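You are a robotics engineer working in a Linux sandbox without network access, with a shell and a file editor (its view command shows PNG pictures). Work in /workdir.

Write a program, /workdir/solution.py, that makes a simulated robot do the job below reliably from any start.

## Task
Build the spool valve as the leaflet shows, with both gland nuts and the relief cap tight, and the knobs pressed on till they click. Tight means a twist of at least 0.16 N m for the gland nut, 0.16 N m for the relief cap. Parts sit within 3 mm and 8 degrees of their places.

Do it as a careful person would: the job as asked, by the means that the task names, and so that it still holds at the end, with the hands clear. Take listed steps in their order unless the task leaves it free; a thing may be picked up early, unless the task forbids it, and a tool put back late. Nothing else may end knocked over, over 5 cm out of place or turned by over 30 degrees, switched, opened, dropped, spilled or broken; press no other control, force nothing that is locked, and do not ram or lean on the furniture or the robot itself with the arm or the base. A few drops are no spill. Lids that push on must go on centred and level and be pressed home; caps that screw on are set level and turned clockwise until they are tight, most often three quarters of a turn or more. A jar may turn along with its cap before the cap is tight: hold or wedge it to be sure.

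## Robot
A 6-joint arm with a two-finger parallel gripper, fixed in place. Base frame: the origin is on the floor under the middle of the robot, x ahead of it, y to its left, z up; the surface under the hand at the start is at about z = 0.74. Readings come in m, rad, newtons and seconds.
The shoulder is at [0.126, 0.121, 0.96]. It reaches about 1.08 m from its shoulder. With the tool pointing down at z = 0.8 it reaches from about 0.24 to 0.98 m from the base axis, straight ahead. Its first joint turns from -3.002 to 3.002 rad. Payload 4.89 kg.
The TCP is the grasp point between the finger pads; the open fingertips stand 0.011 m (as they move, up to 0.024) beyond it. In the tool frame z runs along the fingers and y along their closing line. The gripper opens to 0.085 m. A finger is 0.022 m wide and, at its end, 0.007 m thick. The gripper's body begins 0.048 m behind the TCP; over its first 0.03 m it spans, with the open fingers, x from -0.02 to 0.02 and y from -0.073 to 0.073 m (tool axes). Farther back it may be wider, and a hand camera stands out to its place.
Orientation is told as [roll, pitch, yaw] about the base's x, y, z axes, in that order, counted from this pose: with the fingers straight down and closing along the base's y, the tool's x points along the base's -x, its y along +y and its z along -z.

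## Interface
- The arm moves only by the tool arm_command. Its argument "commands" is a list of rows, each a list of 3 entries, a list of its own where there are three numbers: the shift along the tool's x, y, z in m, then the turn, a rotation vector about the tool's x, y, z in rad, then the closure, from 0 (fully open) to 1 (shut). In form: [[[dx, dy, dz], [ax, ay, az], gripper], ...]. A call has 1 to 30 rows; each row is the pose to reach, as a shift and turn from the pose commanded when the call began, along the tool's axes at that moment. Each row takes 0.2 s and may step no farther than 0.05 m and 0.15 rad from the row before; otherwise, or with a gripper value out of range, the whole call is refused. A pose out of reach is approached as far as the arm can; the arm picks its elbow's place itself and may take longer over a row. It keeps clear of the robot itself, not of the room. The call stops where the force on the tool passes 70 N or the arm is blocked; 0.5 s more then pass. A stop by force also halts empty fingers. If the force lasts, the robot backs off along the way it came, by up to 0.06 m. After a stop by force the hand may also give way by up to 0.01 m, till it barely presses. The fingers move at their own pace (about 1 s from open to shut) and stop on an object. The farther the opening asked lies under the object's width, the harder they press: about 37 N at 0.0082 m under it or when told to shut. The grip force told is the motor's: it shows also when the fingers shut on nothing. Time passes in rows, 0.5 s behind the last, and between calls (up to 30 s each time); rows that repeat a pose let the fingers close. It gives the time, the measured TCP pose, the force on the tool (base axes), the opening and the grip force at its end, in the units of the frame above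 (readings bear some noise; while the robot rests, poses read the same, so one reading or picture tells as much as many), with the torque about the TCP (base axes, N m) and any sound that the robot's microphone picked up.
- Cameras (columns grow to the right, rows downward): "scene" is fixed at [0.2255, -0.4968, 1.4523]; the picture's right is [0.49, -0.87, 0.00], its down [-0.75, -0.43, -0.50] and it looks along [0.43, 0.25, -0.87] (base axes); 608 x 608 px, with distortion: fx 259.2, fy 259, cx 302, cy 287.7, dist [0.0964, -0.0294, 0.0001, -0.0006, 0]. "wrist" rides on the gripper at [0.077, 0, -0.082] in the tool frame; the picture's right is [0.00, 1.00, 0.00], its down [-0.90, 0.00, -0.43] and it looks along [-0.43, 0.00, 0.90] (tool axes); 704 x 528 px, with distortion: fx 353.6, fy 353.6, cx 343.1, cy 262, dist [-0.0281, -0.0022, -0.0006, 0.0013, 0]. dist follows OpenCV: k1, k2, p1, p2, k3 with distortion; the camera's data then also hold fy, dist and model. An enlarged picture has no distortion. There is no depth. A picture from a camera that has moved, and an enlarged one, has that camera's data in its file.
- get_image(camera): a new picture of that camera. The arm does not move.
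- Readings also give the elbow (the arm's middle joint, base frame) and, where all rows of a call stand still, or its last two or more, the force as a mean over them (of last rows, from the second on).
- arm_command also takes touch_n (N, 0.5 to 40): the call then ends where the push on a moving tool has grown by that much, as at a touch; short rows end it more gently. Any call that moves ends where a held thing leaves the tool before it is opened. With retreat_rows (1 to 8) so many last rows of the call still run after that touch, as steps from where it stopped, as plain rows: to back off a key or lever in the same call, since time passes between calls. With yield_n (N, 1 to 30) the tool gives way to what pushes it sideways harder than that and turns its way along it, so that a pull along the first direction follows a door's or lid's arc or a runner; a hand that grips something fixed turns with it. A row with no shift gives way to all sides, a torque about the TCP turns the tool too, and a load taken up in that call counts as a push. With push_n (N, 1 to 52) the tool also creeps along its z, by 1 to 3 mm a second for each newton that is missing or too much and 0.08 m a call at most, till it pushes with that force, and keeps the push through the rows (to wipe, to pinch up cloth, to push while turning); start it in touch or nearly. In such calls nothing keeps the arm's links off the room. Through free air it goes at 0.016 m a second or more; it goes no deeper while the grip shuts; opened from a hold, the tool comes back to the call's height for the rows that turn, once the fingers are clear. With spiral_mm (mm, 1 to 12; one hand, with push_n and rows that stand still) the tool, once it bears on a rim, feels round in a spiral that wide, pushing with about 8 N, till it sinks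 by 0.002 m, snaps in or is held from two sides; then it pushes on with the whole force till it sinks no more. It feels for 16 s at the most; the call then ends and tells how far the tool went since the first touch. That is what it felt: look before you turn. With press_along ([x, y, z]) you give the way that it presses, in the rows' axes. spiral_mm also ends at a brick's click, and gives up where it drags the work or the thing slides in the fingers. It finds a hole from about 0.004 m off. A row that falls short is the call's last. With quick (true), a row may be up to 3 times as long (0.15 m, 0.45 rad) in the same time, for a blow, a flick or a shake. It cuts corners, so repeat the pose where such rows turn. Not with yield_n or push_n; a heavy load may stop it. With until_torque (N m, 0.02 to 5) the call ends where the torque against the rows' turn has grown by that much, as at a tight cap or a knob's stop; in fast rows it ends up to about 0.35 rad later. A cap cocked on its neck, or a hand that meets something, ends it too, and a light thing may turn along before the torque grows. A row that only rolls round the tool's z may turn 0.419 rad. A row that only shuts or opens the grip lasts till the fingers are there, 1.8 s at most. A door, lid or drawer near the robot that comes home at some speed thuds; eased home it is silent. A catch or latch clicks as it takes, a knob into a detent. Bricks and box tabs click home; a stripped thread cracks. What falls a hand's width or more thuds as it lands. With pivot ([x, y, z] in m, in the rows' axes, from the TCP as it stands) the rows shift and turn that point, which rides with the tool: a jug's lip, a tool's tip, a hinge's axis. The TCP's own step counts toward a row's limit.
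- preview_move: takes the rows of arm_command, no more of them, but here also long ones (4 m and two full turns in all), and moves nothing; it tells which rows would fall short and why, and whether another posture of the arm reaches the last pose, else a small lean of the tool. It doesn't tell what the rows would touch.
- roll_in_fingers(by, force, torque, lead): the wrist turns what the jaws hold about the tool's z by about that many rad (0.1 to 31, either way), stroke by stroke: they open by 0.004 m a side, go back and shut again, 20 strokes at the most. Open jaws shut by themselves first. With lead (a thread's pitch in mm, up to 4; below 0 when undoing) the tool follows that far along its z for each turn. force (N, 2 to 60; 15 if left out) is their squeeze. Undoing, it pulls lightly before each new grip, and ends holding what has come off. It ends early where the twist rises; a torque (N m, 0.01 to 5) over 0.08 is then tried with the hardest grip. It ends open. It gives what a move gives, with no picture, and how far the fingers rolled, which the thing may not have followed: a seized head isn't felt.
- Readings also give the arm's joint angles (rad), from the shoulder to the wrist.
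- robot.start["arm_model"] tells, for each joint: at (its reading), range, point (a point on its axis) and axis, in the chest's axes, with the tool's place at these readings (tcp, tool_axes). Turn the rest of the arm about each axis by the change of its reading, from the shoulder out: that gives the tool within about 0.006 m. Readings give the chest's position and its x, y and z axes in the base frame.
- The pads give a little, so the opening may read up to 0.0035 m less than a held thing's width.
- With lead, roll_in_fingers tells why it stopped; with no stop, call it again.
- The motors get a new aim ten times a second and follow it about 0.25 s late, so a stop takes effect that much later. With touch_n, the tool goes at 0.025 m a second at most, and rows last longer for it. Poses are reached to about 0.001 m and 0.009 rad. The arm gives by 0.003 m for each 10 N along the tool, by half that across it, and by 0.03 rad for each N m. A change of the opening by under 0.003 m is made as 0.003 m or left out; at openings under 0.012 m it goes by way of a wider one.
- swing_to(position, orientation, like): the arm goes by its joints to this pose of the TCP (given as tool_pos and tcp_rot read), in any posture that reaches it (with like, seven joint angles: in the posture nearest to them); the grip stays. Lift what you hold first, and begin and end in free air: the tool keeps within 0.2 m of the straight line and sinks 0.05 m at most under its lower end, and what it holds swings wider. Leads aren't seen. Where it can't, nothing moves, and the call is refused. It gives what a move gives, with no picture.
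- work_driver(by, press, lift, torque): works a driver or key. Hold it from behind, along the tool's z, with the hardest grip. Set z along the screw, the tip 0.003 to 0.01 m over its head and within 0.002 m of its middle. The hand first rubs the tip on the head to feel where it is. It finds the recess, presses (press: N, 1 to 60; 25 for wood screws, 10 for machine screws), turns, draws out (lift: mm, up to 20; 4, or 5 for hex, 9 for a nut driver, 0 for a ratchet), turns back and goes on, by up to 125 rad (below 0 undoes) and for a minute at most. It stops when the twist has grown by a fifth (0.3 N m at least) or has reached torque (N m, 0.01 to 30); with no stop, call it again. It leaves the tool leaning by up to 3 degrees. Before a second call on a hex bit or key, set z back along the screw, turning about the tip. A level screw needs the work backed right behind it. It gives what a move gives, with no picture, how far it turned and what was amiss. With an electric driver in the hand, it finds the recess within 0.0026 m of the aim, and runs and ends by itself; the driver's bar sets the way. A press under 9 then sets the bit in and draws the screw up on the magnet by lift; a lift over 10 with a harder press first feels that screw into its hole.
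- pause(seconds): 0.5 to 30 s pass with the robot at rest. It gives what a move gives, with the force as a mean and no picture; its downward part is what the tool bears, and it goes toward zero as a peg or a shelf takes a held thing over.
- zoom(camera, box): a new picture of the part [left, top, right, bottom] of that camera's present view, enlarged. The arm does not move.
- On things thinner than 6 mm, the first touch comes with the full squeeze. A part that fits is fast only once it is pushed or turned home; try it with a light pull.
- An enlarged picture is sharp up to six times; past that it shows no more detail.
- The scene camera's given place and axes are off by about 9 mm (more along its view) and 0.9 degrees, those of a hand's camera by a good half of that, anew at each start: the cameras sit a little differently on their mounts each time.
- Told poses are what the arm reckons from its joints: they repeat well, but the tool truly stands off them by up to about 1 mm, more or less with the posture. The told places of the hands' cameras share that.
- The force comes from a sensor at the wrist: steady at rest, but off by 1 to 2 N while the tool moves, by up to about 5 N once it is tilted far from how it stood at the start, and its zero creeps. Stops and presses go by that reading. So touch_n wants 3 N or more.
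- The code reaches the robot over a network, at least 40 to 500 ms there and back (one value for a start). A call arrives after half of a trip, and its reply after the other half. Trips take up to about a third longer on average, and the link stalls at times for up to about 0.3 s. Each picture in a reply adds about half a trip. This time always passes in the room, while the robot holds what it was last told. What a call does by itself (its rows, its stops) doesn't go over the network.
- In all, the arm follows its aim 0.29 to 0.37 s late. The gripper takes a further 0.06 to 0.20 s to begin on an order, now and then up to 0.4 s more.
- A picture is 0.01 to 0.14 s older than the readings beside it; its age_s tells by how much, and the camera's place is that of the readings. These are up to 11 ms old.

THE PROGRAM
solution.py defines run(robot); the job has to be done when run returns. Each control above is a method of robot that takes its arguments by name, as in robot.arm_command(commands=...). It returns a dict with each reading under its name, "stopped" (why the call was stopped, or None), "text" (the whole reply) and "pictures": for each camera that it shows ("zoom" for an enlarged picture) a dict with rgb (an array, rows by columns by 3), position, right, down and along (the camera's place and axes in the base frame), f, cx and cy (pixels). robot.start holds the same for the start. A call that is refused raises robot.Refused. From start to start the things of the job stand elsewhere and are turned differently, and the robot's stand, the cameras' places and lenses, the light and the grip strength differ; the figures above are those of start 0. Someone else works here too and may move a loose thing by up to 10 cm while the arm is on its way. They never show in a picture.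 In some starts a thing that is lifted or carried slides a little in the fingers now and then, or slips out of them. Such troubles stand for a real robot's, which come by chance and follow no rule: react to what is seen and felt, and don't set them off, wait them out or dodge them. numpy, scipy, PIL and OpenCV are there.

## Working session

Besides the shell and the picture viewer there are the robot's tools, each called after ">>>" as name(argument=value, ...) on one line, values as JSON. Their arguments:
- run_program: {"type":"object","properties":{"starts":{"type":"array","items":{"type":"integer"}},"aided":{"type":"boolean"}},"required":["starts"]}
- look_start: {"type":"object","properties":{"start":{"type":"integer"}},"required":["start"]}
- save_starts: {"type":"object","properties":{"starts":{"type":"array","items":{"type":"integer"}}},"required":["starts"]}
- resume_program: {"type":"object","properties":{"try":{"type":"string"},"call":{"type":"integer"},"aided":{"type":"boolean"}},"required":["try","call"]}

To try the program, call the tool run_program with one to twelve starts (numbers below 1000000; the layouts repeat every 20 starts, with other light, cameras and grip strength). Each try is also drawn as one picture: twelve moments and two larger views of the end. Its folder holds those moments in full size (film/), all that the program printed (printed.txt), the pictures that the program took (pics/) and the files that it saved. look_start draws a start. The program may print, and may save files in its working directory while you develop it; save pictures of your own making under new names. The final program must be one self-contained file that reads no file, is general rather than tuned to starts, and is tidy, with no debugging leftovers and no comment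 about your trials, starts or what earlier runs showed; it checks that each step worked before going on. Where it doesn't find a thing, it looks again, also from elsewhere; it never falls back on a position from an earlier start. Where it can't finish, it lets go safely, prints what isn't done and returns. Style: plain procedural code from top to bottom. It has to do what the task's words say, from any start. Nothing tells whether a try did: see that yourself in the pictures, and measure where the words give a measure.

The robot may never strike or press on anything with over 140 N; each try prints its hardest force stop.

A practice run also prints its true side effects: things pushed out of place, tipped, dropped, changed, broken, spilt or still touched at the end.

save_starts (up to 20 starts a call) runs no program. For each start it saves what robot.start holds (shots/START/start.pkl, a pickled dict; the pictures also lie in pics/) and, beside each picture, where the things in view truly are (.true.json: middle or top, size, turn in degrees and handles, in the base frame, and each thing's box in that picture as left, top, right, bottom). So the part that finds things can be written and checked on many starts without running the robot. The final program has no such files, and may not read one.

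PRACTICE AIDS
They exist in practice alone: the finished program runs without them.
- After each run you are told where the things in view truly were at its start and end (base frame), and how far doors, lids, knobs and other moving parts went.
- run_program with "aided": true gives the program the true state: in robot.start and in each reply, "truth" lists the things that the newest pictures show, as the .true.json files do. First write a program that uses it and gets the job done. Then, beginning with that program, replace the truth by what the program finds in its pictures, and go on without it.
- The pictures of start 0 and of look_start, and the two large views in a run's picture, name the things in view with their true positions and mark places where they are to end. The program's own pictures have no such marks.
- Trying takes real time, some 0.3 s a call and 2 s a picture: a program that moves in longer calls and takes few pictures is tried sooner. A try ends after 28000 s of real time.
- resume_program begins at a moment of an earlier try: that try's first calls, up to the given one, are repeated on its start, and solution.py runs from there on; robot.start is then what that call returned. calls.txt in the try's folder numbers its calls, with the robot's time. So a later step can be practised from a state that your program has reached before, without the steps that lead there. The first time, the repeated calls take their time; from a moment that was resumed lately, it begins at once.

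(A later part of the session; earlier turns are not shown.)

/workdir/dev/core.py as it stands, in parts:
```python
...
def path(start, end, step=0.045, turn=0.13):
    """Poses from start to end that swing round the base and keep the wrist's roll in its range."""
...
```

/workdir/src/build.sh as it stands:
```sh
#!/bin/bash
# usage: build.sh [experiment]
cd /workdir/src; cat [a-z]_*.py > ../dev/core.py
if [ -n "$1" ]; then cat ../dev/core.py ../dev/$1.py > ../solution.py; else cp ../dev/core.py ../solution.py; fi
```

```bash
cd /workdir; cat > dev/slides.py <<'EOF'
import re,sys,glob,os
import numpy as np
for f in sys.argv[1:]:
    last=None; prev=''
    for l in open(f):
        m=re.search(r'see_hold ([a-z ]+) \(([-\d. ]+)\).*s=([-\d.]+) lean ([-\d.]+) was \(([-\d. ]+)\) ([-\d.]+).*?(true.*)?$',l)
        if ' pick ' in l: last=None
        if m:
            c=np.array(m[2].split(),float); lean=float(m[4])
            if last is None: last=(c,lean,m[3])
            else:
                d=c-last[0]; s=c-np.array([77,0,-82.]); s/=np.linalg.norm(s)
                ac=d-s*(d@s)
                if np.linalg.norm(ac)>0.5 or abs(lean-last[1])>0.04: print(os.path.dirname(f)[5:],l.split(']')[0],m[1],'d',np.round(d,1),'across %.1f'%np.linalg.norm(ac),'tilt %.3f'%(lean-last[1]),last[2],m[3],m[7])
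EOF
python3 dev/slides.py runs/019*/printed.txt; ls runs/019_start5/ | grep close_spool; grep -c "spiral" runs/019*/printed.txt
```

```text
019_start1 [154 0 spring d [-1.5  0.   1.2] across 0.4 tilt 0.234 0.23 0.76 true[spool spring err (1.4 -0.3 -2.3) tilt 90 yaw 64.0]
019_start1 [279 0 spool d [ 1.1 -0.1 -0.2] across 0.8 tilt 0.028 0.58 0.58 true[stemmed spool err (-1.6 -1.3 -3.3) tilt 0 yaw 1.0]
019_start1 [474 0 knob d [-0.7  0.   3.7] across 1.6 tilt 0.050 0.45 0.49 true[spool knob err (0.6 1.0 -1.6) tilt 3 yaw -146.0]
019_start1 [548 0 plunger d [0.1 0.  1.9] across 1.2 tilt 0.002 0.69 0.74 true[bronze plunger err (-1.2 -0.3 -0.8) tilt 0 yaw -145.0]
019_start2 [64 0 sleeve d [0.  0.  1.1] across 0.7 tilt 0.047 0.57 0.56 true[valve sleeve err (-1.1 1.1 1.1) tilt 2 yaw -76.0]
019_start2 [158 0 spool d [ 1.5 -0.1  1.9] across 2.3 tilt 0.027 0.53 0.57 true[stemmed spool err (-0.6 -2.0 -2.9) tilt 0 yaw -126.0]
019_start3 [155 0 spool d [ 0.6 -0.1  0.6] across 0.8 tilt 0.036 0.58 0.56 true[stemmed spool err (-30.8 110.7 93.1) tilt 0 yaw -165.0]
019_start3 [389 0 ball d [-2.5  0.  12.2] across 4.7 tilt 0.000 0.50 0.43 true[steel ball err (-1.3 -1.8 -11.7) tilt 10 yaw 1.0]
019_start4 [141 0 spool d [ 1.7  0.1 -1.2] across 0.8 tilt 0.009 0.53 0.61 true[stemmed spool err (2.4 2.2 -2.9) tilt 0 yaw -149.0]
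019_start4 [357 0 ball d [-0.5  0.1 -1.9] across 1.6 tilt 0.000 0.45 0.46 true[steel ball err (1.0 0.1 -1.3) tilt 1 yaw 40.0]
019_start5 [102 0 spring d [-0.3 -0.  -0.6] across 0.6 tilt 0.023 0.68 0.75 true[spool spring err (2.7 0.5 -3.5) tilt 89 yaw -104.0]
019_start5 [119 0 spring d [ 3.2  0.  -2.9] across 0.9 tilt 0.035 0.61 0.62 true[spool spring err (0.1 2.0 -0.9) tilt 0 yaw 61.0]
019_start5 [198 0 spool d [-2.3 -0.1  1.4] across 1.2 tilt -0.022 0.63 0.58 true[stemmed spool err (-1.6 -2.0 -5.7) tilt 0 yaw -149.0]
019_start7 [80 0 sleeve d [0.1 0.  2.5] across 1.4 tilt 0.000 0.61 0.62 true[valve sleeve err (0.4 -0.0 -0.1) tilt 0 yaw 57.0]
019_start7 [152 0 spool d [ 2.4 -0.3 -2.5] across 0.7 tilt -0.057 0.53 0.64 true[stemmed spool err (-1.2 -1.8 -3.4) tilt 0 yaw -108.0]
019_start7 [162 0 spool d [ 2.3 -0.3 -2.6] across 0.6 tilt -0.054 0.53 0.61 true[stemmed spool err (-2.2 -1.5 -4.1) tilt 2 yaw -102.0]
019_start7 [181 0 nut d [1.4 0.  0.9] across 1.7 tilt -0.034 0.64 0.66 true[gland nut err (-1.2 -1.6 -2.1) tilt 2 yaw -6.0]
019_start7 [397 0 plunger d [ 0.3 -0.1  2.1] across 1.5 tilt 0.002 0.68 0.75 true[bronze plunger err (-0.7 -1.0 -1.1) tilt 0 yaw -12.0]
v164_close_spool.jpg
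v174_close_spool.jpg
v191_close_spool.jpg
v208_close_spool.jpg
v217_close_spool.jpg
v226_close_spool.jpg
v235_close_spool.jpg
v244_close_spool.jpg
v253_close_spool.jpg
v262_close_spool.jpg
v271_close_spool.jpg
v280_close_spool.jpg
v289_close_spool.jpg
v298_close_spool.jpg
v307_close_spool.jpg
v316_close_spool.jpg
v325_close_spool.jpg
v334_close_spool.jpg
v343_close_spool.jpg
v352_close_spool.jpg
v361_close_spool.jpg
v370_close_spool.jpg
v379_close_spool.jpg
v388_close_spool.jpg
v397_close_spool.jpg
v406_close_spool.jpg
v415_close_spool.jpg
v424_close_spool.jpg
v433_close_spool.jpg
v442_close_spool.jpg
v451_close_spool.jpg
v460_close_spool.jpg
v469_close_spool.jpg
runs/019_start1/printed.txt:3
runs/019_start2/printed.txt:3
runs/019_start3/printed.txt:7
runs/019_start4/printed.txt:3
runs/019_start5/printed.txt:1
runs/019_start7/printed.txt:9
```

```bash
cd /workdir; cat dev/mont.py; python3 dev/mont.py m1 2 640 0 1 runs/019_start5/v217_close_spool.jpg runs/019_start5/v226_close_spool.jpg runs/019_start5/v164_close_spool.jpg runs/019_start5/v178_hold_spool.jpg
```

```text
import sys,pickle,cv2,numpy as np
def load(f):
    if f.endswith('.pkl'): return pickle.load(open(f,'rb'))['rgb'][...,::-1].copy()
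    return cv2.imread(f)
def mont(ims,cols,w,out,flip=False,gain=1.0,labels=None):
    h=int(w*ims[0].shape[0]/ims[0].shape[1]); T=[]
    for k,i in enumerate(ims):
        i=cv2.resize(i,(w,h),interpolation=cv2.INTER_AREA)
        if flip: i=i[::-1,::-1].copy()
        if gain!=1: i=(255*(i/255.)**(1/gain)).astype(np.uint8)
        if labels: cv2.putText(i,str(labels[k]),(3,14),0,0.45,(0,255,255),1)
        T.append(i)
    while len(T)%cols: T.append(T[0]*0)
    cv2.imwrite(out,np.vstack([np.hstack(T[i:i+cols]) for i in range(0,len(T),cols)]))
if __name__=='__main__':
    out,cols,w,flip,gain=sys.argv[1:6]
    fs=sys.argv[6:]
    mont([load(f) for f in fs],int(cols),int(w),'/workdir/pics/'+out+'.png',int(flip),float(gain),[f.split('/')[-1][:-4] for f in fs])
```

View /workdir/pics/m1.png

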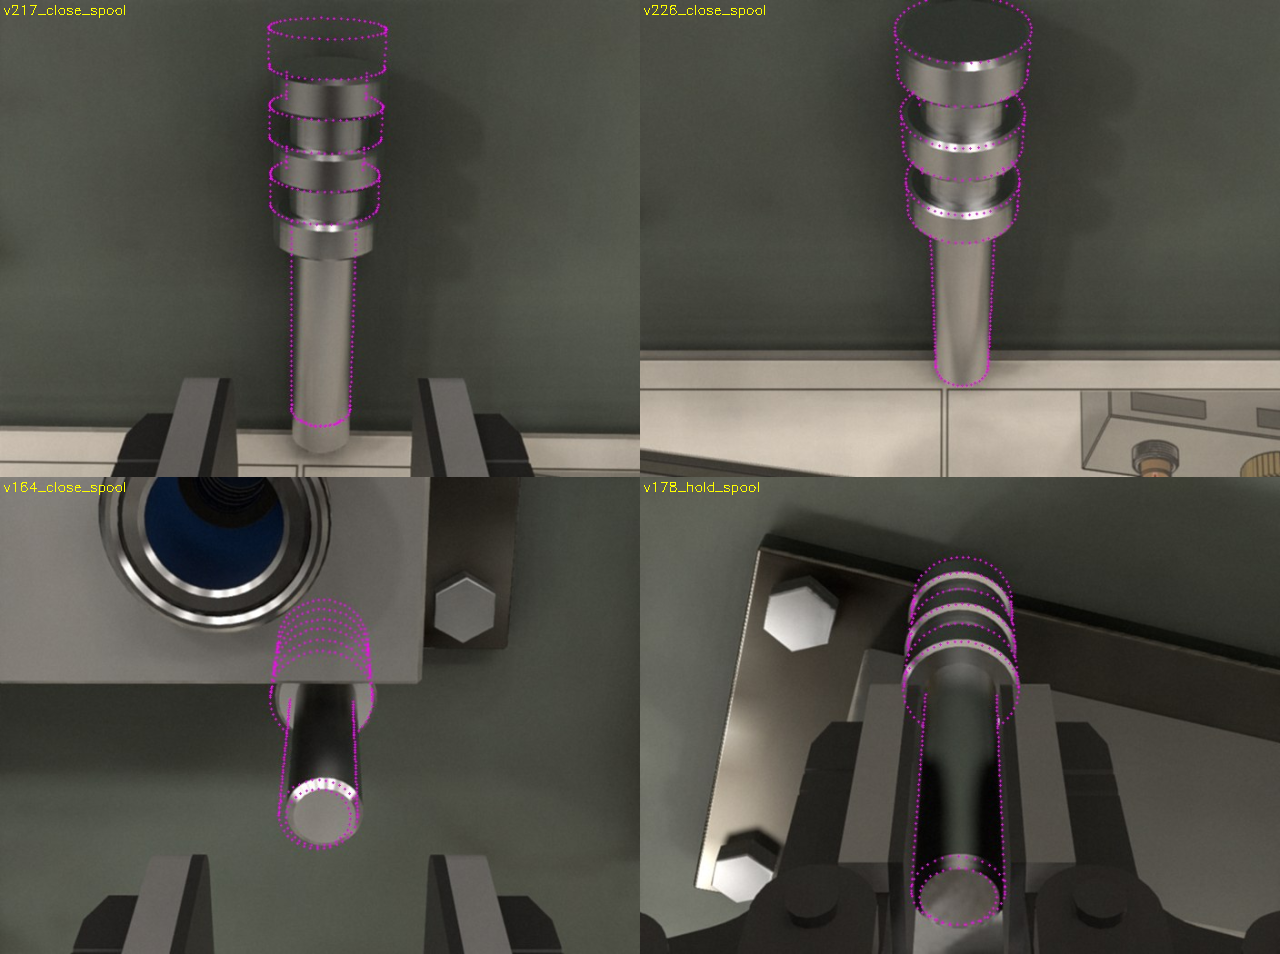

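```bash
cd /workdir
ls runs/019_start5/pics | sed -n '1,6p;100,106p'; ls runs/019_start5/pics | wc -l; f=$(ls runs/019_start5/pics/*zoom.json | head -1); cat $f; du -sh runs; df -h /workdir | tail -1; sed -n 222,228p runs/019_start5/calls.txt | cut -c1-200
```

```text
000_scene.json
000_scene.png
000_wrist.json
000_wrist.png
002_zoom.json
002_zoom.png
163_zoom.png
167_zoom.json
167_zoom.png
170_zoom.json
170_zoom.png
178_zoom.json
178_zoom.png
376
{"position": [0.3562, -0.5424, 1.1888], "right": [0.8764, 0.4815, 0.0032], "down": [0.4343, -0.7934, 0.4265], "along": [0.208, -0.3724, -0.9045], "f": 331.7, "cx": 344.2, "cy": 259.6, "age_s": 0.08}1.8G	runs
/dev/vda        252G  4.3G   77G   6% /
222 486.7 s arm_command
223 486.8 s zoom
224 503.7 s arm_command
225 504.9 s arm_command
226 505.1 s zoom
227 508.6 s arm_command
228 508.8 s zoom
```

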